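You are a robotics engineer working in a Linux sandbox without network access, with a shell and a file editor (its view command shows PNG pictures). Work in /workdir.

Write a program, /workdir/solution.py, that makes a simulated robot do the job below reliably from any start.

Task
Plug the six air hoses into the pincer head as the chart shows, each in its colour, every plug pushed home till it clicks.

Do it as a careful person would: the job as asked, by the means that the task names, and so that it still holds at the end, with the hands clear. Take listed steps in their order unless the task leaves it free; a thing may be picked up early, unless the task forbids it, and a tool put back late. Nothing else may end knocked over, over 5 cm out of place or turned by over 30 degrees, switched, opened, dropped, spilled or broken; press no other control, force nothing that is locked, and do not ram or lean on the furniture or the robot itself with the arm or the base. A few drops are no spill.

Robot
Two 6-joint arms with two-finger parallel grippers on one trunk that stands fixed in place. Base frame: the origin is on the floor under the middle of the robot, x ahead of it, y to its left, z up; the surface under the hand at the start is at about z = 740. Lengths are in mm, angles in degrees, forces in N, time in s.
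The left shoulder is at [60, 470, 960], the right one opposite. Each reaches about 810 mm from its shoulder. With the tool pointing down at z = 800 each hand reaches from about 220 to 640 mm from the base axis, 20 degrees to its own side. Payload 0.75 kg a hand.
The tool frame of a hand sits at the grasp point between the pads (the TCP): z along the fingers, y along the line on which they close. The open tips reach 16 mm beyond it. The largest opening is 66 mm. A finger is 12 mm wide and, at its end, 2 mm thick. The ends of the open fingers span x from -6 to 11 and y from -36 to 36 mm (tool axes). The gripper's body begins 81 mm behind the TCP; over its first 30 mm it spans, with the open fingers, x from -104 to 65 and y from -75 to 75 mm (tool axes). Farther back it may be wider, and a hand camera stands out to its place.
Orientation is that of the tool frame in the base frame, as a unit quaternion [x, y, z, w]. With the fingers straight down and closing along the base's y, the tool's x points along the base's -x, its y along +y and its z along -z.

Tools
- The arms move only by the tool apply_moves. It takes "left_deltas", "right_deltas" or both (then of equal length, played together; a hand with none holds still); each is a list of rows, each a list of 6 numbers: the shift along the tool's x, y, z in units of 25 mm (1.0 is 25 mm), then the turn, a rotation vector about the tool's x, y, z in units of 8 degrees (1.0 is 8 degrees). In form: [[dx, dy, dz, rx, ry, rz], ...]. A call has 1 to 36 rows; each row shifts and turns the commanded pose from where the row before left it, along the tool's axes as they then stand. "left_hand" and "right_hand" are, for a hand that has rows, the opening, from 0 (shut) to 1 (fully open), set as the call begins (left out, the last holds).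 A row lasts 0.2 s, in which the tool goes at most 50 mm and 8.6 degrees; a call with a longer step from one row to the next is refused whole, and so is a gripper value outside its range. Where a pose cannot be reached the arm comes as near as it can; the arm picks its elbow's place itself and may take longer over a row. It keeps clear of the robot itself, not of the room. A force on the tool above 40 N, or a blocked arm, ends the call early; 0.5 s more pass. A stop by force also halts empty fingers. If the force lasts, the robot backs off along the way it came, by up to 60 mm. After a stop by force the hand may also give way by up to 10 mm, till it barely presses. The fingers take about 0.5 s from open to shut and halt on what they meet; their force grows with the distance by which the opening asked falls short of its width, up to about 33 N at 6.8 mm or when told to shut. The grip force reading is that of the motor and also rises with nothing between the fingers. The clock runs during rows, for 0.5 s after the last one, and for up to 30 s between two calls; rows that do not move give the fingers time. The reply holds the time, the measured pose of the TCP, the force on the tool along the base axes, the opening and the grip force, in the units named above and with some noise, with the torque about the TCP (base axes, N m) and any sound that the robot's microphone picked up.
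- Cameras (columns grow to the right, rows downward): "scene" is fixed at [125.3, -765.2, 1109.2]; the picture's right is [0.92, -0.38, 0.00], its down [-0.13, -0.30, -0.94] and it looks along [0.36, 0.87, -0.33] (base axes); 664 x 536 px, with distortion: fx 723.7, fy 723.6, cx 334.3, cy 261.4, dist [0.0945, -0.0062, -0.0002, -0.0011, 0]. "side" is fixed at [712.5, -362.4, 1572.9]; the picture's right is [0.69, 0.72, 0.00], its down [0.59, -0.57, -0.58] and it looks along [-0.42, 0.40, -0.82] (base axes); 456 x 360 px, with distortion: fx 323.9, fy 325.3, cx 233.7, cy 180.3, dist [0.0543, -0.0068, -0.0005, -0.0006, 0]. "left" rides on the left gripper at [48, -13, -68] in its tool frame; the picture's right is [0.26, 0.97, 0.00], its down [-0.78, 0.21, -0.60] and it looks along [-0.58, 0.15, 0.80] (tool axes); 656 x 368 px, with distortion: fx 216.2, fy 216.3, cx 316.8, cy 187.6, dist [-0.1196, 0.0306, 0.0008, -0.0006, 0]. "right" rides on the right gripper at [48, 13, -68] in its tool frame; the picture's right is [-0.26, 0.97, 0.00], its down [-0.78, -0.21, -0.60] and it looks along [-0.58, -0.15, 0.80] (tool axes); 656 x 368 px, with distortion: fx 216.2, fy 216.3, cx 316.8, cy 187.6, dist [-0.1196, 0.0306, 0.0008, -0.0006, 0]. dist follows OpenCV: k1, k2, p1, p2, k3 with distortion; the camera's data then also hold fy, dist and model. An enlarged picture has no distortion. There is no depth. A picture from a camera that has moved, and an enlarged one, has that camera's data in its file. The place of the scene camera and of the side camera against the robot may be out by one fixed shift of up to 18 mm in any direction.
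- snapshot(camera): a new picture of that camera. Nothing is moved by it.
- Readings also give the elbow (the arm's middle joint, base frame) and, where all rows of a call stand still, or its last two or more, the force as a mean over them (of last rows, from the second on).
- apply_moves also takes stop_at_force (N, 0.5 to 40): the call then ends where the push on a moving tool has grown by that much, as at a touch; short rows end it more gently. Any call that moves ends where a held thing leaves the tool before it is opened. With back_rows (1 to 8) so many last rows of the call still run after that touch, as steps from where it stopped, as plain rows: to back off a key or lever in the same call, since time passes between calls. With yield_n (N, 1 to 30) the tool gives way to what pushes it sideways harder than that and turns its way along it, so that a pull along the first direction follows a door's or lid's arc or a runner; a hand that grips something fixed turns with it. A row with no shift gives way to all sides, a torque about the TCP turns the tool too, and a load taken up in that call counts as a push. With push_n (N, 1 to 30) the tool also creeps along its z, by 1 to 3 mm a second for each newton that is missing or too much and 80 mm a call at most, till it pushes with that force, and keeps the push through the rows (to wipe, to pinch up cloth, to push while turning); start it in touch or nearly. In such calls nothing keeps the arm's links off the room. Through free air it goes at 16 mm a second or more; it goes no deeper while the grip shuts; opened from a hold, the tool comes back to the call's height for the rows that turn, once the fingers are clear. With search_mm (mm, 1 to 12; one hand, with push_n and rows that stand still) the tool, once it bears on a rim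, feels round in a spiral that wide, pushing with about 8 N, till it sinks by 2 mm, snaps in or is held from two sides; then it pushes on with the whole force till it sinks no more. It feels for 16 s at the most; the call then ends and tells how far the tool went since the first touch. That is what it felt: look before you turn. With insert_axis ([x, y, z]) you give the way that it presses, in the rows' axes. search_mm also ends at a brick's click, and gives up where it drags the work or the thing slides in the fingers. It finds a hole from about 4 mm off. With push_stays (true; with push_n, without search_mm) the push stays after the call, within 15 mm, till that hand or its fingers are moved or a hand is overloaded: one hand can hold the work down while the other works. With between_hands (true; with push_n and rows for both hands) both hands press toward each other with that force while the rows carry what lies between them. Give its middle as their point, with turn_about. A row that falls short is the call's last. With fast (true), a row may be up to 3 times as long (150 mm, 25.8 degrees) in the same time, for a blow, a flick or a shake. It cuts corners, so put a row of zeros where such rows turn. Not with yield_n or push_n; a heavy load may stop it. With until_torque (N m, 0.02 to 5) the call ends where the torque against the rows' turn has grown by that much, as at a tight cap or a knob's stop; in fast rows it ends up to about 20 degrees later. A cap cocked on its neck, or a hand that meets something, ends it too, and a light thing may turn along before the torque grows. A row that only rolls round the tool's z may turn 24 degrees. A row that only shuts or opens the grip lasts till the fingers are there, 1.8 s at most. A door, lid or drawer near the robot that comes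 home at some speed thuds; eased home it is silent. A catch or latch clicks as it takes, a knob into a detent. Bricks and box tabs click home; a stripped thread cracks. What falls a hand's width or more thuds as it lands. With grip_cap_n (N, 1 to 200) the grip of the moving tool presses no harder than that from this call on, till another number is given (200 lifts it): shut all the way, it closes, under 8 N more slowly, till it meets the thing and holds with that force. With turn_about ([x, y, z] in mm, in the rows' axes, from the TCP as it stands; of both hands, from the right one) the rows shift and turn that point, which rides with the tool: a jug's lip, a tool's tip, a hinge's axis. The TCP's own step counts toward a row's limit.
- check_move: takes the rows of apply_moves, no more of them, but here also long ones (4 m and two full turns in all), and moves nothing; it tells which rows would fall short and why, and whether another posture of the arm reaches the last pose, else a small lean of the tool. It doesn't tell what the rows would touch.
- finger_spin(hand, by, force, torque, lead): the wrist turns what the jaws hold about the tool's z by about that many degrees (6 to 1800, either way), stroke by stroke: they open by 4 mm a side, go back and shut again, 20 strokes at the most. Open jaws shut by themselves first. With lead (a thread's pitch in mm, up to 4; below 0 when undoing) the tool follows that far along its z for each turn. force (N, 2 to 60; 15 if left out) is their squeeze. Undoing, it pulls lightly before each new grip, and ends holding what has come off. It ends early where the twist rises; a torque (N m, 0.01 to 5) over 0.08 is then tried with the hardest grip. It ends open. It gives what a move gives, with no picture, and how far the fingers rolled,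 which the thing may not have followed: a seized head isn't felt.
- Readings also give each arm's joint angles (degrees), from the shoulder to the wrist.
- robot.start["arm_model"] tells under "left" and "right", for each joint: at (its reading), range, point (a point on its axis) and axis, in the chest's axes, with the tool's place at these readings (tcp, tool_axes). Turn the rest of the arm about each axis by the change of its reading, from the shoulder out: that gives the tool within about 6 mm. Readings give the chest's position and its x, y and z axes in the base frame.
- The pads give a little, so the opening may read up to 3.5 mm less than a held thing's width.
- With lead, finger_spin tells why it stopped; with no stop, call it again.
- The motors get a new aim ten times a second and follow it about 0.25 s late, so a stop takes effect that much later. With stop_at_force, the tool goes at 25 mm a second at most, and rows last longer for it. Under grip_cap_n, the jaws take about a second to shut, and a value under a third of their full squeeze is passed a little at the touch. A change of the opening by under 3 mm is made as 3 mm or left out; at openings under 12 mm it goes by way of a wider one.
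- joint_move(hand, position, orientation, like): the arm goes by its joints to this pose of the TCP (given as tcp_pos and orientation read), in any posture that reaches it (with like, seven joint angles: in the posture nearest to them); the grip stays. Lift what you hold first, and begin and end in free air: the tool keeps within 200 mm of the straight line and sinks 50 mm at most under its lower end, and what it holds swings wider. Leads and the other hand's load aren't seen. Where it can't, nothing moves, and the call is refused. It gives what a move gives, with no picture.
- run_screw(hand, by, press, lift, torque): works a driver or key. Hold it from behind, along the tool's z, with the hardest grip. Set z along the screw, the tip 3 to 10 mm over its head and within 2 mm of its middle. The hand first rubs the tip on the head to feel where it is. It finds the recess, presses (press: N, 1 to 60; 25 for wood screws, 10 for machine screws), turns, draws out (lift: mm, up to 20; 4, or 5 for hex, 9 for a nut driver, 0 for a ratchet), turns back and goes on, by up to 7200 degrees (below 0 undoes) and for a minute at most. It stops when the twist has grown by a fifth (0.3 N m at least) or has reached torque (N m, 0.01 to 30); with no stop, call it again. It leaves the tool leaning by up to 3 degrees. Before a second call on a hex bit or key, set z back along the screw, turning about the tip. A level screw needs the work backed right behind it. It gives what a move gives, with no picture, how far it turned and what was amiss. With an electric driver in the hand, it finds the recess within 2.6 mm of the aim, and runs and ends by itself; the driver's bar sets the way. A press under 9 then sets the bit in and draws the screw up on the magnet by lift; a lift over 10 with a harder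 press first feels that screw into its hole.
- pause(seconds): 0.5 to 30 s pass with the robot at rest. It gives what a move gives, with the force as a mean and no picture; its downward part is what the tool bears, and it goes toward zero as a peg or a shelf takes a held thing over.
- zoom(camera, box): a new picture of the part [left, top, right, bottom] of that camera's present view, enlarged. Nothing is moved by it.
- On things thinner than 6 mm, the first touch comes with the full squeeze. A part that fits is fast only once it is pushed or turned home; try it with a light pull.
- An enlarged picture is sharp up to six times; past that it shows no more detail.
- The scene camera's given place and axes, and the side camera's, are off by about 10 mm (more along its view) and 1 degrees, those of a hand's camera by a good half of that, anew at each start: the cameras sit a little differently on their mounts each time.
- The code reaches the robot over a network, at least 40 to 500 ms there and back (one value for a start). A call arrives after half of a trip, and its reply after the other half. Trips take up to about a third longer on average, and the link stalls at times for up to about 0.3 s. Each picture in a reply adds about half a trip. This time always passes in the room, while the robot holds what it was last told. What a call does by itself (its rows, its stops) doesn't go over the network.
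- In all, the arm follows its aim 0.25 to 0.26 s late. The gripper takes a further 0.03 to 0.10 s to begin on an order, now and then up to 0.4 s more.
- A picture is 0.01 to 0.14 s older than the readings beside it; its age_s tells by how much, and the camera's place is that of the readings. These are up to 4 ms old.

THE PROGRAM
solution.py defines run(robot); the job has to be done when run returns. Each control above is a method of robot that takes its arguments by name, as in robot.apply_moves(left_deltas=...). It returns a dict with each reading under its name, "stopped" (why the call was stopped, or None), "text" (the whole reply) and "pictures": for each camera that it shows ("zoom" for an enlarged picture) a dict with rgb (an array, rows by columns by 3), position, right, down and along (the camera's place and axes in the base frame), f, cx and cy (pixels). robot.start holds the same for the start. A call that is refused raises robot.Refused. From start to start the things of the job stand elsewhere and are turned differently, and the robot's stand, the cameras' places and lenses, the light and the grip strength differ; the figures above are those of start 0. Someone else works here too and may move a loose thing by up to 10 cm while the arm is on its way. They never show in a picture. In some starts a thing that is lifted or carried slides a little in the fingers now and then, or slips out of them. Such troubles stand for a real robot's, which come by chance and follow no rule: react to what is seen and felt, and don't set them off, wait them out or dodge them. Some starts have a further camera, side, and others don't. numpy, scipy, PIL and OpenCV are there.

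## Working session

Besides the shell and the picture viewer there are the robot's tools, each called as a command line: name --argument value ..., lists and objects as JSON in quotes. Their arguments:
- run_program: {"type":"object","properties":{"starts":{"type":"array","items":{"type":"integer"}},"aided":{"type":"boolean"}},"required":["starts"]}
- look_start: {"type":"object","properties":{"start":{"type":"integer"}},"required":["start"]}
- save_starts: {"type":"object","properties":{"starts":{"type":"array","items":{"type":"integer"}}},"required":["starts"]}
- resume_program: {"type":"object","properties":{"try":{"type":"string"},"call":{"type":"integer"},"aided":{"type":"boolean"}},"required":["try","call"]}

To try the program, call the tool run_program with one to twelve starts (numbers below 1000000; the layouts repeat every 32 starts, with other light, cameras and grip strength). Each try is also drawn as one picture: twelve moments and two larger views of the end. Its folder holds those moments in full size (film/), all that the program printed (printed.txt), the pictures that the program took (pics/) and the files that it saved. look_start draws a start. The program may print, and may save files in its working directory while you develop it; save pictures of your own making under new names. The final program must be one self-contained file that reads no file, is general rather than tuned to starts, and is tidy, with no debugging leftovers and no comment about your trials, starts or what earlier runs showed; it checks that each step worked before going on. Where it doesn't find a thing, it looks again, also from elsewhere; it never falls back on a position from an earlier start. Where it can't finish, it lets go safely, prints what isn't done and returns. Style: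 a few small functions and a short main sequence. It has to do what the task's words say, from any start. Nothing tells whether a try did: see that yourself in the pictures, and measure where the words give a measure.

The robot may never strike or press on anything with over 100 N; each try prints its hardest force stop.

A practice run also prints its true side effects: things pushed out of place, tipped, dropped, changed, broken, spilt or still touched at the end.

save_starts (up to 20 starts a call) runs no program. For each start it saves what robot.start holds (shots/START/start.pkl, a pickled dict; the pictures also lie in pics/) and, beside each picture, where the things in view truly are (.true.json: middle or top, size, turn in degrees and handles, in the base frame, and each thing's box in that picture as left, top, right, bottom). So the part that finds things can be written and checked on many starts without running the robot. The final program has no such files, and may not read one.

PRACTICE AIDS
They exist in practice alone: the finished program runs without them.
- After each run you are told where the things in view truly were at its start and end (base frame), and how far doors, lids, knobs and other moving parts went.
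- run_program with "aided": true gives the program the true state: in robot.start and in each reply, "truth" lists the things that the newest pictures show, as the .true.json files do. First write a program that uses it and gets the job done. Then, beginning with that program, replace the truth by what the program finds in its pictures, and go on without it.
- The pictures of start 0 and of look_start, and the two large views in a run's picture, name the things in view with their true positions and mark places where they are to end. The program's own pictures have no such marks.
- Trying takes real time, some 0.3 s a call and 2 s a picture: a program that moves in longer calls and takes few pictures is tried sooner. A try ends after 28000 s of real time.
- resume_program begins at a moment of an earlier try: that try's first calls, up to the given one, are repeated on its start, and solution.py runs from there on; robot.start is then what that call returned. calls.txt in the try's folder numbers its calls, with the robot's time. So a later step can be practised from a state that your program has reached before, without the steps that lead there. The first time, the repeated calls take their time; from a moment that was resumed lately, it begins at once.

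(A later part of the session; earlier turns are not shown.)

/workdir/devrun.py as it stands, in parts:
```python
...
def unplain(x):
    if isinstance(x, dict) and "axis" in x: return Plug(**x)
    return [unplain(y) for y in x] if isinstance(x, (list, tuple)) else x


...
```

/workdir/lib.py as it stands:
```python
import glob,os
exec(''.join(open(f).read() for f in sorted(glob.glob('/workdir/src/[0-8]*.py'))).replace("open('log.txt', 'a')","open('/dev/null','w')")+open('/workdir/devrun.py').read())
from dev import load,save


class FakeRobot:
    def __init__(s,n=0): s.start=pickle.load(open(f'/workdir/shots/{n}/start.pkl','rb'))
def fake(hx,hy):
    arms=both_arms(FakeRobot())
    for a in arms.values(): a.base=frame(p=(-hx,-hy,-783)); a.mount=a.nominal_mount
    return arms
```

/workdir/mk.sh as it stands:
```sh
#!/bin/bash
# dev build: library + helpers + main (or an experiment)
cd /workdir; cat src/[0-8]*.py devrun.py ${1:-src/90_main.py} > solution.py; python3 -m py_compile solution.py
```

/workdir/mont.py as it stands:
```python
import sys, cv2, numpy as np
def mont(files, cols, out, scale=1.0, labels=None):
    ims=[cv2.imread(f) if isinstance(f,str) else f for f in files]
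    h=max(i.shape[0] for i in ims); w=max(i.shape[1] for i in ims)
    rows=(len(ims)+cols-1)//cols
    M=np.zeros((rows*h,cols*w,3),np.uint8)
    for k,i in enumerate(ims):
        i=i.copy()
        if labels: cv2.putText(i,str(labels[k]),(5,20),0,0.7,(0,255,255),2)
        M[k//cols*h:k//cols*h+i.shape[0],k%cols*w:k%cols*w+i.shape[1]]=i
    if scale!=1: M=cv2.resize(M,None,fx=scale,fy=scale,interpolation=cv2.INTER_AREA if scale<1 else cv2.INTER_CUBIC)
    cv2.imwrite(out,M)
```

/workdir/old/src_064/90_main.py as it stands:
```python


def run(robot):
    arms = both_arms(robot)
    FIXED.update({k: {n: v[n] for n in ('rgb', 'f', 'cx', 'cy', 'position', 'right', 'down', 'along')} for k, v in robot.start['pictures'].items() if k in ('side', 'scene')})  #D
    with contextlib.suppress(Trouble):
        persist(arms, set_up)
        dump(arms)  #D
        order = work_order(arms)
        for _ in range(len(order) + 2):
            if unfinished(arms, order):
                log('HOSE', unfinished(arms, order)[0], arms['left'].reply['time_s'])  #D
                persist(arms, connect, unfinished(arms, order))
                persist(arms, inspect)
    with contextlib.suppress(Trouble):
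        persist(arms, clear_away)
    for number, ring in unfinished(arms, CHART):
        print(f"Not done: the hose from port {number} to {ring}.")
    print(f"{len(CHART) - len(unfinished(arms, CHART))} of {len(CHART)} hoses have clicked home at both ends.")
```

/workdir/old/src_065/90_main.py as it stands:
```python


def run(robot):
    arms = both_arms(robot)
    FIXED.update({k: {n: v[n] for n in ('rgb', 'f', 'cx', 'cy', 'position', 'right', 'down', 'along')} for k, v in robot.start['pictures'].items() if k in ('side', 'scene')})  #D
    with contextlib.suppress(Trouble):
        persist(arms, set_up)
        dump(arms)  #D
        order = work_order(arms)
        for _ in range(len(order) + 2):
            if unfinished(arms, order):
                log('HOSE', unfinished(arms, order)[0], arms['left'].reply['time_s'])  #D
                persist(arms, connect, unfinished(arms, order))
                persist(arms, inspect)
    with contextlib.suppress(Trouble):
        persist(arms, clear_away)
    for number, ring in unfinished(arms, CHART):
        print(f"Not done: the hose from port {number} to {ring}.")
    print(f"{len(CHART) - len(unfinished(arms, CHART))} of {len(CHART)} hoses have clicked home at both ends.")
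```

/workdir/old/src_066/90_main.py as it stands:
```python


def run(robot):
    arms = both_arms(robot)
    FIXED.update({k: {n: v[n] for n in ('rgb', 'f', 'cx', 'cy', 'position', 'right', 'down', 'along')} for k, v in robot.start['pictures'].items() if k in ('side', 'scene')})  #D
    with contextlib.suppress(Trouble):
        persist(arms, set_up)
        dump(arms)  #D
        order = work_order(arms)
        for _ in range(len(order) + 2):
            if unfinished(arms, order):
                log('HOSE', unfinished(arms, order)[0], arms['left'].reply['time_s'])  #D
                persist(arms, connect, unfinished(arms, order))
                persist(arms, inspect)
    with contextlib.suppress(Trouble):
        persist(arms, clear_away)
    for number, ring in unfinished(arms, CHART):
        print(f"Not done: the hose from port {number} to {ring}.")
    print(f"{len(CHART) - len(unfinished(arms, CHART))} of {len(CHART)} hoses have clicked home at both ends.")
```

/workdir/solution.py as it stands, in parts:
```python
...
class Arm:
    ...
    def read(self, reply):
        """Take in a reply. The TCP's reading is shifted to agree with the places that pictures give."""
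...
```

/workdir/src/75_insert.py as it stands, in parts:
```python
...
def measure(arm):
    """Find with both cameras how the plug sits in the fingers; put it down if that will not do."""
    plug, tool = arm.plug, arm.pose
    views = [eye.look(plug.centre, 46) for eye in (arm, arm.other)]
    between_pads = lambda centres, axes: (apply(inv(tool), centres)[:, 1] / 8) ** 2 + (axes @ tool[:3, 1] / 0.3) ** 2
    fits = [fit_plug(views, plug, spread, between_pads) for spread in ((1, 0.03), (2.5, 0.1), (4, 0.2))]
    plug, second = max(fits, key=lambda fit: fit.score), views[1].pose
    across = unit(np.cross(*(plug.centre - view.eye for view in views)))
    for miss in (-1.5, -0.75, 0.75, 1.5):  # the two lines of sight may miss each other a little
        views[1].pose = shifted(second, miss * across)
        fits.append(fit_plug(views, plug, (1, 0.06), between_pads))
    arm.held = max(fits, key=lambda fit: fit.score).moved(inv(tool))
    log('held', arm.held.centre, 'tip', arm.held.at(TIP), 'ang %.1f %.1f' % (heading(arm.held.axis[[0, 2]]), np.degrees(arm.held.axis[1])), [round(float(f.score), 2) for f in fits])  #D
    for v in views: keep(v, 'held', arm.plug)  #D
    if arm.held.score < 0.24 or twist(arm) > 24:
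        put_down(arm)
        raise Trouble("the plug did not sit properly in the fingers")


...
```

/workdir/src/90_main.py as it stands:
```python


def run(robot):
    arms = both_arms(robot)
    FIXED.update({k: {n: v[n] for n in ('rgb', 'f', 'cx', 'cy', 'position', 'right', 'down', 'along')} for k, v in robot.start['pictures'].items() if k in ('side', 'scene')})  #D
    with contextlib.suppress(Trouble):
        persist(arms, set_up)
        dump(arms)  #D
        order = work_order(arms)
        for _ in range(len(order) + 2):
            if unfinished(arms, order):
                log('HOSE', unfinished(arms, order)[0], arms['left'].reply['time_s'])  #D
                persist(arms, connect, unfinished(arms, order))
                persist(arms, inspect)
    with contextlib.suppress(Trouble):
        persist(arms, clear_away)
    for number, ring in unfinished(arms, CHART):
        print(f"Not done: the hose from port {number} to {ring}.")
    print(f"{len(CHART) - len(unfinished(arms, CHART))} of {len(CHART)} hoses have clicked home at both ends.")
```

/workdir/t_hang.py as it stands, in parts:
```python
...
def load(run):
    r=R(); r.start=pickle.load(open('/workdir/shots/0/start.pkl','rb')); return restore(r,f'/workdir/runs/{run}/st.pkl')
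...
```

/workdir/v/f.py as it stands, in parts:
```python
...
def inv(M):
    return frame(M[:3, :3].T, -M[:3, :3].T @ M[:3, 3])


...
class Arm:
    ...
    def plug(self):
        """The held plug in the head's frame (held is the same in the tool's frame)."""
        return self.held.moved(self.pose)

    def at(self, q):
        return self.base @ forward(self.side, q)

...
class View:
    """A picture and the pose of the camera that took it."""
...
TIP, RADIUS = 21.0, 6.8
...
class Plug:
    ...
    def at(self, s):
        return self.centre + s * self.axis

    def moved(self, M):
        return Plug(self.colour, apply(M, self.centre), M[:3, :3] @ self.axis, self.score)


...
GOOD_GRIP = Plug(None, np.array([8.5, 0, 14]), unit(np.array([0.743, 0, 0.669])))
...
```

```bash
cd /workdir; sed -i 's/for miss in (-1.5, -0.75, 0.75, 1.5):/for miss in np.linspace(-1.5, 1.5, 7):/' src/75_insert.py; ./mk.sh; python3 - <<'EOF'
from lib import *
D=pickle.load(open('meas.pkl','rb'))
import time
def vw(r): return View(dict(rgb=cv2.imdecode(r[1],1)[:,:,::-1].copy(),f=r[2],cx=r[3][0],cy=r[3][1]),None,r[4])
class A: pass
for d in [d for d in D if d['run']=='066_start1025'][-6:]:
    a=A();a.other=A();v=[vw(r) for r in d['raw']];a.look=lambda *x:v[0];a.other.look=lambda *x:v[1];a.pose=d['tool'];a.plug=GOOD_GRIP.moved(a.pose);a.plug.colour=unplain(d['raw'][0][5])[0].colour
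    import lib; lib.keep=lambda *x:None; lib.log=lambda *x:print(x[-1])
    t=time.time();measure(a);print(d['port'],a.held.at(TIP),a.held.score,unplain(d['raw'][0][5])[0].moved(inv(a.pose)).at(TIP),time.time()-t)
EOF
```

```text
[0.33, 0.33, 0.34, 0.48, 0.49, 0.42, 0.33, 0.28, 0.25, 0.35]
4 [21.9 -0.3 31.6] 0.49185854383355976 [20.3  0.2 32.3] 3.1171514987945557
[0.33, 0.33, 0.33, 0.37, 0.4, 0.36, 0.32, 0.26, 0.25, 0.27]
RIGHT blue [28.4 -1.2 27.2] 0.399920070826863 [30.1 -1.3 25.9] 3.102323532104492
[0.17, 0.32, 0.32, 0.38, 0.42, 0.34, 0.32, 0.26, 0.24, 0.25]
RIGHT blue [27.9 -1.4 29. ] 0.42019955311749524 [29.3 -1.4 28.2] 2.965714693069458
[0.16, 0.29, 0.29, 0.33, 0.35, 0.32, 0.28, 0.23, 0.23, 0.27]
RIGHT blue [29.2 -0.5 26.7] 0.3539470363000716 [30.2 -0.2 26.2] 2.8234012126922607
[0.38, 0.39, 0.39, 0.3, 0.41, 0.44, 0.37, 0.32, 0.28, 0.26]
RIGHT blue [27.7 -0.5 26. ] 0.43740978234311295 [28.2 -0.6 25.9] 2.9750657081604004
[0.23, 0.3, 0.33, 0.41, 0.31, 0.25, 0.33, 0.33, 0.32, 0.31]
6 [27.7  0.  28.8] 0.4141384094836097 [28.   0.4 28.9] 2.7544376850128174
```

run_program --starts '[1025,1057,1078,1061,1028,1037,1039,1042,1043,1045,1048,1049]'

```text
start 1025: the program ran to its end; ended at 2141 s after 882 calls; force stops 0; side effects: none; picture: runs/067_start1025/film.png
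truly, at the start (base frame, mm): blue air hose middle [288.0, 377.0, 743.0]; blue hose plug middle [311.0, 277.0, 747.0], turned -154.0 degrees; blue hose plug middle [350.0, 297.0, 747.0], turned -154.0 degrees; red air hose middle [469.0, 446.0, 745.0]; red hose plug middle [457.0, 343.0, 747.0], turned -178.0 degrees; red hose plug middle [502.0, 353.0, 747.0], turned -160.0 degrees; red air hose middle [525.0, 412.0, 743.0]; red hose plug middle [544.0, 314.0, 747.0], turned -155.0 degrees; red hose plug middle [585.0, 330.0, 747.0], turned -158.0 degrees; red air hose middle [389.0, -232.0, 743.0]; red hose plug middle [362.0, -134.0, 747.0], turned -179.0 degrees; red hose plug middle [406.0, -132.0, 747.0], turned -178.0 degrees; blue air hose middle [494.0, -216.0, 743.0]; blue hose plug middle [449.0, -126.0, 747.0], turned -176.0 degrees; blue hose plug middle [491.0, -115.0, 747.0], turned 15.0 degrees; blue air hose middle [646.0, -199.0, 743.0]
truly, at the end (base frame, mm): blue air hose middle [487.0, 141.0, 820.0]; blue hose plug middle [570.0, 195.0, 791.0], turned -22.0 degrees; blue hose plug middle [438.0, 200.0, 791.0], turned 28.0 degrees; red air hose middle [487.0, 45.0, 882.0]; red hose plug middle [505.0, 5.0, 791.0], turned 104.0 degrees; red hose plug middle [438.0, 80.0, 791.0], turned 174.0 degrees; red air hose middle [479.0, 102.0, 887.0]; red hose plug middle [505.0, 100.0, 791.0], turned 88.0 degrees; red hose plug middle [438.0, 120.0, 791.0], turned 150.0 degrees; red air hose middle [490.0, 160.0, 882.0]; red hose plug middle [505.0, 195.0, 791.0], turned 91.0 degrees; red hose plug middle [438.0, 160.0, 791.0], turned -49.0 degrees; blue air hose middle [507.0, 86.0, 879.0]; blue hose plug middle [570.0, 100.0, 791.0], turned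 65.0 degrees; blue hose plug middle [438.0, 40.0, 791.0], turned 35.0 degrees; blue air hose middle [498.0, 50.0, 860.0]
Trouble: the plug in port 1 did not click.
6 of 6 hoses have clicked home at both ends.

start 1057: the program ran to its end; ended at 2031 s after 796 calls; force stops 0; side effects: none; picture: runs/067_start1057/film.png
truly, at the start (base frame, mm): blue air hose middle [288.0, 377.0, 743.0]; blue hose plug middle [311.0, 278.0, 747.0], turned -154.0 degrees; blue hose plug middle [350.0, 297.0, 747.0], turned -154.0 degrees; red air hose middle [469.0, 446.0, 745.0]; red hose plug middle [456.0, 343.0, 747.0], turned -178.0 degrees; red hose plug middle [502.0, 353.0, 747.0], turned -160.0 degrees; red air hose middle [525.0, 412.0, 743.0]; red hose plug middle [544.0, 314.0, 747.0], turned -155.0 degrees; red hose plug middle [585.0, 330.0, 747.0], turned -158.0 degrees; red air hose middle [389.0, -232.0, 743.0]; red hose plug middle [362.0, -134.0, 747.0], turned -179.0 degrees; red hose plug middle [406.0, -132.0, 747.0], turned -178.0 degrees; blue air hose middle [494.0, -216.0, 743.0]; blue hose plug middle [449.0, -126.0, 747.0], turned -176.0 degrees; blue hose plug middle [491.0, -115.0, 747.0], turned 15.0 degrees; blue air hose middle [646.0, -199.0, 743.0]
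truly, at the end (base frame, mm): blue air hose middle [504.0, 171.0, 877.0]; blue hose plug middle [570.0, 195.0, 791.0], turned 83.0 degrees; blue hose plug middle [438.0, 200.0, 791.0], turned 19.0 degrees; red air hose middle [484.0, 37.0, 882.0]; red hose plug middle [505.0, 5.0, 791.0], turned 103.0 degrees; red hose plug middle [438.0, 80.0, 791.0], turned 172.0 degrees; red air hose middle [485.0, 127.0, 880.0]; red hose plug middle [505.0, 100.0, 791.0], turned 90.0 degrees; red hose plug middle [438.0, 120.0, 791.0], turned 155.0 degrees; red air hose middle [489.0, 168.0, 884.0]; red hose plug middle [505.0, 195.0, 791.0], turned 87.0 degrees; red hose plug middle [438.0, 160.0, 791.0], turned -42.0 degrees; blue air hose middle [507.0, 89.0, 877.0]; blue hose plug middle [570.0, 100.0, 791.0], turned 75.0 degrees; blue hose plug middle [438.0, 40.0, 791.0], turned 19.0 degrees; blue air hose middle [504.0, 52.0, 855.0]
Trouble: stopped in row 7 (right hand): the held thing left the tool.
6 of 6 hoses have clicked home at both ends.

start 1078: the program ran to its end; ended at 1783 s after 796 calls; force stops 0; side effects: none; picture: runs/067_start1078/film.png
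truly, at the start (base frame, mm): blue air hose middle [393.0, 351.0, 743.0]; blue hose plug middle [319.0, 281.0, 747.0], turned -34.0 degrees; blue hose plug middle [356.0, 257.0, 747.0], turned -33.0 degrees; red air hose middle [496.0, 423.0, 743.0]; red hose plug middle [482.0, 323.0, 747.0], turned 5.0 degrees; red hose plug middle [526.0, 326.0, 747.0], turned -176.0 degrees; red air hose middle [643.0, 431.0, 743.0]; red hose plug middle [596.0, 342.0, 747.0], turned -14.0 degrees; red hose plug middle [639.0, 330.0, 747.0], turned 164.0 degrees; red air hose middle [411.0, -198.0, 743.0]; red hose plug middle [382.0, -101.0, 747.0], turned -177.0 degrees; red hose plug middle [426.0, -98.0, 747.0], turned -177.0 degrees; blue air hose middle [465.0, -254.0, 743.0]; blue hose plug middle [440.0, -156.0, 747.0], turned -179.0 degrees; blue hose plug middle [484.0, -155.0, 747.0], turned 2.0 degrees; blue air hose middle [626.0, -237.0, 743.0]
truly, at the end (base frame, mm): blue air hose middle [512.0, 0.0, 884.0]; blue hose plug middle [570.0, 5.0, 791.0], turned 91.0 degrees; blue hose plug middle [438.0, 0.0, 791.0], turned -174.0 degrees; red air hose middle [488.0, 46.0, 882.0]; red hose plug middle [505.0, 5.0, 791.0], turned 105.0 degrees; red hose plug middle [438.0, 80.0, 791.0], turned 173.0 degrees; red air hose middle [488.0, 123.0, 852.0]; red hose plug middle [505.0, 195.0, 791.0], turned 101.0 degrees; red hose plug middle [438.0, 160.0, 791.0], turned 20.0 degrees; red air hose middle [489.0, 133.0, 882.0]; red hose plug middle [505.0, 100.0, 791.0], turned 72.0 degrees; red hose plug middle [438.0, 120.0, 791.0], turned 31.0 degrees; blue air hose middle [486.0, 106.0, 831.0]; blue hose plug middle [570.0, 100.0, 791.0], turned 68.0 degrees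; blue hose plug middle [438.0, 40.0, 791.0], turned -4.0 degrees; blue air hose middle [510.0, 163.0, 863.0]
6 of 6 hoses have clicked home at both ends.

start 1061: the program ran to its end; ended at 1937 s after 788 calls; force stops 0; side effects: none; picture: runs/067_start1061/film.png
truly, at the start (base frame, mm): blue air hose middle [450.0, 422.0, 745.0]; blue hose plug middle [390.0, 339.0, 747.0], turned -30.0 degrees; blue hose plug middle [432.0, 322.0, 747.0], turned -22.0 degrees; red air hose middle [401.0, 354.0, 743.0]; red hose plug middle [372.0, 257.0, 747.0], turned 162.0 degrees; red hose plug middle [416.0, 254.0, 747.0], turned 1.0 degrees; red air hose middle [550.0, 383.0, 743.0]; red hose plug middle [531.0, 284.0, 747.0], turned 2.0 degrees; red hose plug middle [574.0, 285.0, 747.0], turned -179.0 degrees; red air hose middle [356.0, -249.0, 743.0]; red hose plug middle [342.0, -149.0, 747.0], turned 174.0 degrees; red hose plug middle [386.0, -152.0, 747.0], turned 175.0 degrees; blue air hose middle [493.0, -263.0, 743.0]; blue hose plug middle [485.0, -162.0, 747.0], turned 162.0 degrees; blue hose plug middle [528.0, -168.0, 747.0], turned -7.0 degrees; blue air hose middle [630.0, -259.0, 743.0]
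truly, at the end (base frame, mm): blue air hose middle [500.0, -5.0, 857.0]; blue hose plug middle [438.0, -50.0, 791.0], turned -172.0 degrees; blue hose plug middle [570.0, -45.0, 791.0], turned 87.0 degrees; red air hose middle [490.0, -5.0, 881.0]; red hose plug middle [505.0, -45.0, 791.0], turned 90.0 degrees; red hose plug middle [438.0, 30.0, 791.0], turned 170.0 degrees; red air hose middle [480.0, 57.0, 887.0]; red hose plug middle [505.0, 50.0, 791.0], turned 94.0 degrees; red hose plug middle [438.0, 70.0, 791.0], turned 152.0 degrees; red air hose middle [484.0, 118.0, 886.0]; red hose plug middle [505.0, 145.0, 791.0], turned 86.0 degrees; red hose plug middle [438.0, 110.0, 791.0], turned 29.0 degrees; blue air hose middle [506.0, 41.0, 877.0]; blue hose plug middle [570.0, 50.0, 791.0], turned 73.0 degrees; blue hose plug middle [438.0, -10.0, 791.0], turned 23.0 degrees; blue air hose middle [506.0, 125.0, 867.0]
Trouble: stopped in row 6 (left hand): the held thing left the tool.
6 of 6 hoses have clicked home at both ends.

start 1028: the program ran to its end; ended at 2075 s after 771 calls; force stops 0; side effects: none; picture: runs/067_start1028/film.png
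truly, at the start (base frame, mm): blue air hose middle [332.0, 282.0, 744.0]; blue hose plug middle [267.0, 204.0, 747.0], turned -29.0 degrees; blue hose plug middle [305.0, 184.0, 747.0], turned -28.0 degrees; red air hose middle [352.0, 370.0, 743.0]; red hose plug middle [386.0, 275.0, 747.0], turned 33.0 degrees; red hose plug middle [423.0, 298.0, 747.0], turned -148.0 degrees; red air hose middle [525.0, 390.0, 743.0]; red hose plug middle [500.0, 292.0, 747.0], turned -1.0 degrees; red hose plug middle [544.0, 291.0, 747.0], turned 178.0 degrees; red air hose middle [308.0, -181.0, 743.0]; red hose plug middle [254.0, -95.0, 747.0], turned -162.0 degrees; red hose plug middle [295.0, -80.0, 747.0], turned -161.0 degrees; blue air hose middle [450.0, -248.0, 743.0]; blue hose plug middle [431.0, -148.0, 747.0], turned 168.0 degrees; blue hose plug middle [475.0, -150.0, 747.0], turned -1.0 degrees; blue air hose middle [520.0, -295.0, 743.0]
truly, at the end (base frame, mm): blue air hose middle [459.0, -47.0, 884.0]; blue hose plug middle [388.0, -50.0, 791.0], turned 8.0 degrees; blue hose plug middle [520.0, -45.0, 791.0], turned -69.0 degrees; red air hose middle [432.0, 47.0, 886.0]; red hose plug middle [455.0, 50.0, 791.0], turned 111.0 degrees; red hose plug middle [388.0, 70.0, 791.0], turned 150.0 degrees; red air hose middle [438.0, 0.0, 882.0]; red hose plug middle [455.0, -45.0, 791.0], turned 113.0 degrees; red hose plug middle [388.0, 30.0, 791.0], turned 174.0 degrees; red air hose middle [429.0, 126.0, 888.0]; red hose plug middle [455.0, 145.0, 791.0], turned 81.0 degrees; red hose plug middle [388.0, 110.0, 791.0], turned 23.0 degrees; blue air hose middle [463.0, 136.0, 881.0]; blue hose plug middle [520.0, 144.0, 791.0], turned 70.0 degrees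; blue hose plug middle [388.0, 150.0, 791.0], turned -59.0 degrees; blue air hose middle [459.0, 30.0, 881.0]
6 of 6 hoses have clicked home at both ends.

start 1037: the program ran to its end; ended at 1715 s after 702 calls; force stops 0; side effects: none; picture: runs/067_start1037/film.png
truly, at the start (base frame, mm): blue air hose middle [252.0, 329.0, 743.0]; blue hose plug middle [261.0, 227.0, 747.0], turned 18.0 degrees; blue hose plug middle [303.0, 241.0, 747.0], turned 19.0 degrees; red air hose middle [465.0, 308.0, 745.0]; red hose plug middle [392.0, 237.0, 747.0], turned -52.0 degrees; red hose plug middle [432.0, 212.0, 747.0], turned -15.0 degrees; red air hose middle [447.0, 312.0, 744.0]; red hose plug middle [498.0, 224.0, 747.0], turned -62.0 degrees; red hose plug middle [529.0, 257.0, 747.0], turned -99.0 degrees; red air hose middle [365.0, -336.0, 744.0]; red hose plug middle [304.0, -253.0, 747.0], turned 24.0 degrees; red hose plug middle [343.0, -238.0, 747.0], turned -116.0 degrees; blue air hose middle [400.0, -324.0, 744.0]; blue hose plug middle [404.0, -223.0, 747.0], turned -13.0 degrees; blue hose plug middle [446.0, -234.0, 747.0], turned -16.0 degrees; blue air hose middle [547.0, -346.0, 743.0]
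truly, at the end (base frame, mm): blue air hose middle [461.0, -103.0, 885.0]; blue hose plug middle [520.0, -95.0, 791.0], turned 114.0 degrees; blue hose plug middle [388.0, -100.0, 791.0], turned 160.0 degrees; red air hose middle [436.0, -14.0, 880.0]; red hose plug middle [455.0, 0.0, 791.0], turned 86.0 degrees; red hose plug middle [388.0, 20.0, 791.0], turned 163.0 degrees; red air hose middle [438.0, -40.0, 880.0]; red hose plug middle [388.0, -20.0, 791.0], turned -26.0 degrees; red hose plug middle [455.0, -95.0, 791.0], turned -62.0 degrees; red air hose middle [435.0, 71.0, 886.0]; red hose plug middle [455.0, 95.0, 791.0], turned 80.0 degrees; red hose plug middle [388.0, 60.0, 791.0], turned -1.0 degrees; blue air hose middle [462.0, 101.0, 884.0]; blue hose plug middle [520.0, 95.0, 791.0], turned 67.0 degrees; blue hose plug middle [388.0, 100.0, 791.0], turned 14.0 degrees; blue air hose middle [455.0, -14.0, 880.0]
6 of 6 hoses have clicked home at both ends.

start 1039: the program ran to its end; ended at 1800 s after 746 calls; force stops 0; side effects: none; picture: runs/067_start1039/film.png
truly, at the start (base frame, mm): blue air hose middle [235.0, 223.0, 743.0]; blue hose plug middle [231.0, 121.0, 747.0], turned 11.0 degrees; blue hose plug middle [274.0, 129.0, 747.0], turned 11.0 degrees; red air hose middle [356.0, 194.0, 743.0]; red hose plug middle [316.0, 101.0, 747.0], turned -10.0 degrees; red hose plug middle [359.0, 93.0, 747.0], turned 169.0 degrees; red air hose middle [567.0, 156.0, 743.0]; red hose plug middle [583.0, 56.0, 747.0], turned 22.0 degrees; red hose plug middle [624.0, 72.0, 747.0], turned -159.0 degrees; red air hose middle [325.0, -418.0, 743.0]; red hose plug middle [260.0, -340.0, 747.0], turned -154.0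 degrees; red hose plug middle [299.0, -319.0, 747.0], turned -153.0 degrees; blue air hose middle [422.0, -452.0, 745.0]; blue hose plug middle [360.0, -368.0, 747.0], turned 28.0 degrees; blue hose plug middle [408.0, -354.0, 747.0], turned 15.0 degrees; blue air hose middle [446.0, -400.0, 744.0]
truly, at the end (base frame, mm): blue air hose middle [411.0, -223.0, 846.0]; blue hose plug middle [470.0, -195.0, 791.0], turned 93.0 degrees; blue hose plug middle [338.0, -200.0, 791.0], turned -140.0 degrees; red air hose middle [387.0, -154.0, 882.0]; red hose plug middle [405.0, -194.0, 791.0], turned 117.0 degrees; red hose plug middle [338.0, -120.0, 791.0], turned 159.0 degrees; red air hose middle [388.0, -78.0, 837.0]; red hose plug middle [405.0, -5.0, 791.0], turned 90.0 degrees; red hose plug middle [338.0, -40.0, 791.0], turned 75.0 degrees; red air hose middle [392.0, -67.0, 881.0]; red hose plug middle [405.0, -100.0, 791.0], turned 76.0 degrees; red hose plug middle [338.0, -80.0, 791.0], turned 17.0 degrees; blue air hose middle [412.0, 0.0, 884.0]; blue hose plug middle [470.0, -5.0, 791.0], turned 75.0 degrees; blue hose plug middle [338.0, 0.0, 791.0], turned -11.0 degrees; blue air hose middle [408.0, -116.0, 880.0]
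6 of 6 hoses have clicked home at both ends.

start 1042: the program ran to its end; ended at 1657 s after 734 calls; force stops 0; side effects: none; picture: runs/067_start1042/film.png
truly, at the start (base frame, mm): blue air hose middle [259.0, 260.0, 743.0]; blue hose plug middle [255.0, 158.0, 747.0], turned 11.0 degrees; blue hose plug middle [298.0, 166.0, 747.0], turned 11.0 degrees; red air hose middle [397.0, 313.0, 743.0]; red hose plug middle [417.0, 214.0, 747.0], turned 25.0 degrees; red hose plug middle [457.0, 232.0, 747.0], turned -156.0 degrees; red air hose middle [683.0, 300.0, 743.0]; red hose plug middle [623.0, 219.0, 747.0], turned -23.0 degrees; red hose plug middle [663.0, 201.0, 747.0], turned 156.0 degrees; red air hose middle [248.0, -240.0, 743.0]; red hose plug middle [253.0, -139.0, 747.0], turned 160.0 degrees; red hose plug middle [296.0, -150.0, 747.0], turned 164.0 degrees; blue air hose middle [386.0, -333.0, 743.0]; blue hose plug middle [378.0, -232.0, 747.0], turned 161.0 degrees; blue hose plug middle [422.0, -239.0, 747.0], turned -8.0 degrees; blue air hose middle [600.0, -312.0, 743.0]
truly, at the end (base frame, mm): blue air hose middle [458.0, -102.0, 885.0]; blue hose plug middle [520.0, -95.0, 791.0], turned 86.0 degrees; blue hose plug middle [388.0, -100.0, 791.0], turned -179.0 degrees; red air hose middle [436.0, -54.0, 883.0]; red hose plug middle [455.0, -95.0, 791.0], turned 113.0 degrees; red hose plug middle [388.0, -20.0, 791.0], turned 168.0 degrees; red air hose middle [433.0, 30.0, 859.0]; red hose plug middle [455.0, 95.0, 791.0], turned 5.0 degrees; red hose plug middle [388.0, 60.0, 791.0], turned 68.0 degrees; red air hose middle [434.0, 24.0, 887.0]; red hose plug middle [455.0, 0.0, 791.0],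 turned 72.0 degrees; red hose plug middle [388.0, 20.0, 791.0], turned 24.0 degrees; blue air hose middle [462.0, 101.0, 884.0]; blue hose plug middle [520.0, 95.0, 791.0], turned 65.0 degrees; blue hose plug middle [388.0, 100.0, 791.0], turned 14.0 degrees; blue air hose middle [458.0, -16.0, 880.0]
6 of 6 hoses have clicked home at both ends.

start 1043: the program ran to its end; ended at 1743 s after 725 calls; force stops 0; side effects: none; picture: runs/067_start1043/film.png
truly, at the start (base frame, mm): blue air hose middle [351.0, 334.0, 744.0]; blue hose plug middle [298.0, 249.0, 747.0], turned 159.0 degrees; blue hose plug middle [331.0, 235.0, 747.0], turned 162.0 degrees; red air hose middle [394.0, 299.0, 744.0]; red hose plug middle [430.0, 206.0, 747.0], turned 33.0 degrees; red hose plug middle [468.0, 228.0, 747.0], turned 35.0 degrees; red air hose middle [626.0, 287.0, 743.0]; red hose plug middle [573.0, 202.0, 747.0], turned -19.0 degrees; red hose plug middle [614.0, 187.0, 747.0], turned 160.0 degrees; red air hose middle [360.0, -339.0, 743.0]; red hose plug middle [333.0, -241.0, 747.0], turned -179.0 degrees; red hose plug middle [377.0, -239.0, 747.0], turned -178.0 degrees; blue air hose middle [469.0, -351.0, 743.0]; blue hose plug middle [423.0, -262.0, 747.0], turned -176.0 degrees; blue hose plug middle [466.0, -250.0, 747.0], turned 15.0 degrees; blue air hose middle [552.0, -295.0, 743.0]
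truly, at the end (base frame, mm): blue air hose middle [462.0, -100.0, 884.0]; blue hose plug middle [520.0, -95.0, 791.0], turned 113.0 degrees; blue hose plug middle [388.0, -100.0, 791.0], turned 164.0 degrees; red air hose middle [441.0, -48.0, 881.0]; red hose plug middle [455.0, -95.0, 791.0], turned 104.0 degrees; red hose plug middle [388.0, -20.0, 791.0], turned 179.0 degrees; red air hose middle [438.0, 24.0, 851.0]; red hose plug middle [455.0, 94.0, 791.0], turned 108.0 degrees; red hose plug middle [388.0, 60.0, 791.0], turned 45.0 degrees; red air hose middle [436.0, 26.0, 885.0]; red hose plug middle [455.0, 0.0, 791.0], turned 69.0 degrees; red hose plug middle [388.0, 20.0, 791.0], turned 27.0 degrees; blue air hose middle [460.0, -20.0, 881.0]; blue hose plug middle [520.0, 0.0, 791.0], turned 75.0 degrees; blue hose plug middle [388.0, -60.0, 791.0], turned 28.0 degrees; blue air hose middle [463.0, 106.0, 883.0]
6 of 6 hoses have clicked home at both ends.

start 1045: the program ran to its end; ended at 1824 s after 793 calls; force stops 0; side effects: none; picture: runs/067_start1045/film.png
truly, at the start (base frame, mm): blue air hose middle [315.0, 206.0, 743.0]; blue hose plug middle [306.0, 105.0, 747.0], turned 8.0 degrees; blue hose plug middle [349.0, 110.0, 747.0], turned 8.0 degrees; red air hose middle [393.0, 208.0, 743.0]; red hose plug middle [431.0, 115.0, 747.0], turned 36.0 degrees; red hose plug middle [467.0, 140.0, 747.0], turned -146.0 degrees; red air hose middle [671.0, 192.0, 743.0]; red hose plug middle [599.0, 121.0, 747.0], turned -32.0 degrees; red hose plug middle [636.0, 97.0, 747.0], turned 147.0 degrees; red air hose middle [314.0, -433.0, 743.0]; red hose plug middle [301.0, -333.0, 747.0], turned 174.0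 degrees; red hose plug middle [345.0, -337.0, 747.0], turned 174.0 degrees; blue air hose middle [376.0, -393.0, 743.0]; blue hose plug middle [381.0, -292.0, 747.0], turned 159.0 degrees; blue hose plug middle [424.0, -304.0, 747.0], turned -15.0 degrees; blue air hose middle [632.0, -390.0, 743.0]
truly, at the end (base frame, mm): blue air hose middle [458.0, -146.0, 882.0]; blue hose plug middle [520.0, -100.0, 791.0], turned 118.0 degrees; blue hose plug middle [388.0, -160.0, 791.0], turned 142.0 degrees; red air hose middle [437.0, -102.0, 883.0]; red hose plug middle [455.0, -100.0, 791.0], turned 108.0 degrees; red hose plug middle [388.0, -80.0, 791.0], turned 154.0 degrees; red air hose middle [433.0, -64.0, 867.0]; red hose plug middle [455.0, -5.0, 791.0], turned 15.0 degrees; red hose plug middle [388.0, -40.0, 791.0], turned 43.0 degrees; red air hose middle [450.0, -134.0, 874.0]; red hose plug middle [455.0, -195.0, 791.0], turned 88.0 degrees; red hose plug middle [388.0, -120.0, 791.0], turned 91.0 degrees; blue air hose middle [461.0, -2.0, 884.0]; blue hose plug middle [520.0, -5.0, 791.0], turned 69.0 degrees; blue hose plug middle [388.0, 0.0, 791.0], turned -3.0 degrees; blue air hose middle [458.0, -153.0, 863.0]
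6 of 6 hoses have clicked home at both ends.

start 1048: the program ran to its end; ended at 1607 s after 714 calls; force stops 0; side effects: none; picture: runs/067_start1048/film.png
truly, at the start (base frame, mm): blue air hose middle [351.0, 355.0, 743.0]; blue hose plug middle [320.0, 258.0, 747.0], turned -4.0 degrees; blue hose plug middle [364.0, 255.0, 747.0], turned -4.0 degrees; red air hose middle [441.0, 313.0, 743.0]; red hose plug middle [410.0, 217.0, 747.0], turned -5.0 degrees; red hose plug middle [454.0, 213.0, 747.0], turned 174.0 degrees; red air hose middle [583.0, 297.0, 743.0]; red hose plug middle [598.0, 198.0, 747.0], turned 22.0 degrees; red hose plug middle [639.0, 213.0, 747.0], turned -159.0 degrees; red air hose middle [323.0, -373.0, 743.0]; red hose plug middle [311.0, -272.0, 747.0], turned 172.0 degrees; red hose plug middle [355.0, -277.0, 747.0], turned 173.0 degrees; blue air hose middle [439.0, -361.0, 743.0]; blue hose plug middle [403.0, -266.0, 747.0], turned 177.0 degrees; blue hose plug middle [447.0, -260.0, 747.0], turned 8.0 degrees; blue air hose middle [607.0, -316.0, 743.0]
truly, at the end (base frame, mm): blue air hose middle [462.0, -101.0, 885.0]; blue hose plug middle [520.0, -95.0, 791.0], turned 111.0 degrees; blue hose plug middle [388.0, -100.0, 791.0], turned 166.0 degrees; red air hose middle [439.0, -52.0, 881.0]; red hose plug middle [455.0, -95.0, 791.0], turned 112.0 degrees; red hose plug middle [388.0, -20.0, 791.0], turned 174.0 degrees; red air hose middle [436.0, 22.0, 839.0]; red hose plug middle [455.0, 95.0, 791.0], turned 101.0 degrees; red hose plug middle [388.0, 60.0, 791.0], turned 94.0 degrees; red air hose middle [436.0, 21.0, 886.0]; red hose plug middle [455.0, 0.0, 791.0],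 turned 79.0 degrees; red hose plug middle [388.0, 20.0, 791.0], turned 20.0 degrees; blue air hose middle [463.0, 101.0, 884.0]; blue hose plug middle [520.0, 95.0, 791.0], turned 59.0 degrees; blue hose plug middle [388.0, 100.0, 791.0], turned 12.0 degrees; blue air hose middle [457.0, -13.0, 879.0]
6 of 6 hoses have clicked home at both ends.

start 1049: the program ran to its end; ended at 1761 s after 789 calls; force stops 0; side effects: none; picture: runs/067_start1049/film.png
truly, at the start (base frame, mm): blue air hose middle [258.0, 228.0, 743.0]; blue hose plug middle [263.0, 127.0, 747.0], turned 16.0 degrees; blue hose plug middle [306.0, 138.0, 747.0], turned 16.0 degrees; red air hose middle [432.0, 251.0, 743.0]; red hose plug middle [422.0, 150.0, 747.0], turned 8.0 degrees; red hose plug middle [466.0, 156.0, 747.0], turned -173.0 degrees; red air hose middle [594.0, 269.0, 743.0]; red hose plug middle [554.0, 176.0, 747.0], turned -10.0 degrees; red hose plug middle [597.0, 168.0, 747.0], turned 169.0 degrees; red air hose middle [254.0, -323.0, 743.0]; red hose plug middle [267.0, -223.0, 747.0], turned 157.0 degrees; red hose plug middle [309.0, -238.0, 747.0], turned 156.0 degrees; blue air hose middle [403.0, -361.0, 743.0]; blue hose plug middle [405.0, -261.0, 747.0], turned 156.0 degrees; blue hose plug middle [448.0, -271.0, 747.0], turned -13.0 degrees; blue air hose middle [523.0, -397.0, 743.0]
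truly, at the end (base frame, mm): blue air hose middle [455.0, -109.0, 870.0]; blue hose plug middle [520.0, -145.0, 791.0], turned 74.0 degrees; blue hose plug middle [388.0, -150.0, 791.0], turned -105.0 degrees; red air hose middle [436.0, -55.0, 883.0]; red hose plug middle [455.0, -50.0, 791.0], turned 114.0 degrees; red hose plug middle [388.0, -30.0, 791.0], turned 148.0 degrees; red air hose middle [433.0, -23.0, 858.0]; red hose plug middle [455.0, 45.0, 791.0], turned 100.0 degrees; red hose plug middle [388.0, 10.0, 791.0], turned 57.0 degrees; red air hose middle [443.0, -79.0, 875.0]; red hose plug middle [455.0, -145.0, 791.0], turned 98.0 degrees; red hose plug middle [388.0, -70.0, 791.0], turned 90.0 degrees; blue air hose middle [461.0, 47.0, 884.0]; blue hose plug middle [520.0, 45.0, 791.0], turned 62.0 degrees; blue hose plug middle [388.0, 50.0, 791.0], turned 4.0 degrees; blue air hose middle [453.0, -69.0, 881.0]
6 of 6 hoses have clicked home at both ends.
```

```bash
cd /workdir && cat final.sh && ./final.sh && awk 'length>120' solution.py | head; wc -l solution.py && cp solution.py old/final_068.py && grep -n "open(\|#D\|log\b\|imwrite\|truth" solution.py | head -20; python3 -m pyflakes solution.py 2>/dev/null; python3 -c "import ast;ast.parse(open('/workdir/solution.py').read())"
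```

```text
#!/bin/bash
# final build
cd /workdir; cat src/[0-8]*.py src/90_main.py | grep -v '#D$' > ${1:-solution.py}; python3 -m py_compile ${1:-solution.py}
1246 solution.py
433:    change = np.nan_to_num(np.log((inner + 12) / (outer + 12)))
```

```bash
cd /workdir && ls && ls tries | tail -30; cat ends.py
```

```text
__pycache__
above.pkl
above_an.py
above_an2.py
above_data.py
above_eval.py
above_r.pkl
base.py
cal0.py
cn.sh
dev.py
devrun.py
e.py
e_full.py
e_hook.py
e_res.py
e_roll.py
e_slump.py
e_snag.py
e_snag2.py
e_tmp.py
e_two.py
ends.py
entry.py
exp0.py
ext.py
fin.py
final.sh
first.py
heads.pkl
kin.py
kv.py
lag.py
last.py
lg.sh
lib.py
log.txt
m1.py
meas.pkl
meas_an.py
meas_an2.py
meas_data.py
meas_eval.py
meas_eval2.py
meas_r.pkl
meas_r2.pkl
mk.sh
mont.py
old
pairs.py
pics
pk.py
plan_test.py
plot.py
pushes.py
ring.py
roll.sh
runs
seq.py
shots
show.py
solution.py
src
start0
t.py
t10.py
t11.py
t12.py
t2.py
t3.py
t4.py
t5.py
t6.py
t7.py
t8.py
t9.py
t_beside.py
t_chart.py
t_choose.py
t_gap.py
t_gap2.py
t_gap3.py
t_gap4.py
t_hang.py
t_reach.py
t_yaw.py
t_yaw2.py
tr.sh
truth.py
v
vis0.py
vis1.py
import glob,cv2,sys
from mont import mont
runs=sorted(glob.glob('runs/'+sys.argv[1]+'_*'))[int(sys.argv[2]):int(sys.argv[3])]
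ims=[];names=[]
for r in runs:
    f=sorted(glob.glob(r+'/pics/*zoom.png'),key=lambda x:int(x.split('/')[-1].split('_')[0]))[-2:]
    for x in f:
        i=cv2.imread(x); W=800
        ims.append(cv2.resize(i,(W,int(W*i.shape[0]/i.shape[1])),interpolation=cv2.INTER_AREA)); names.append(r.split('start')[1])
mont(ims,2,sys.argv[4],1,names)ls: cannot access 'tries': No such file or directory
```

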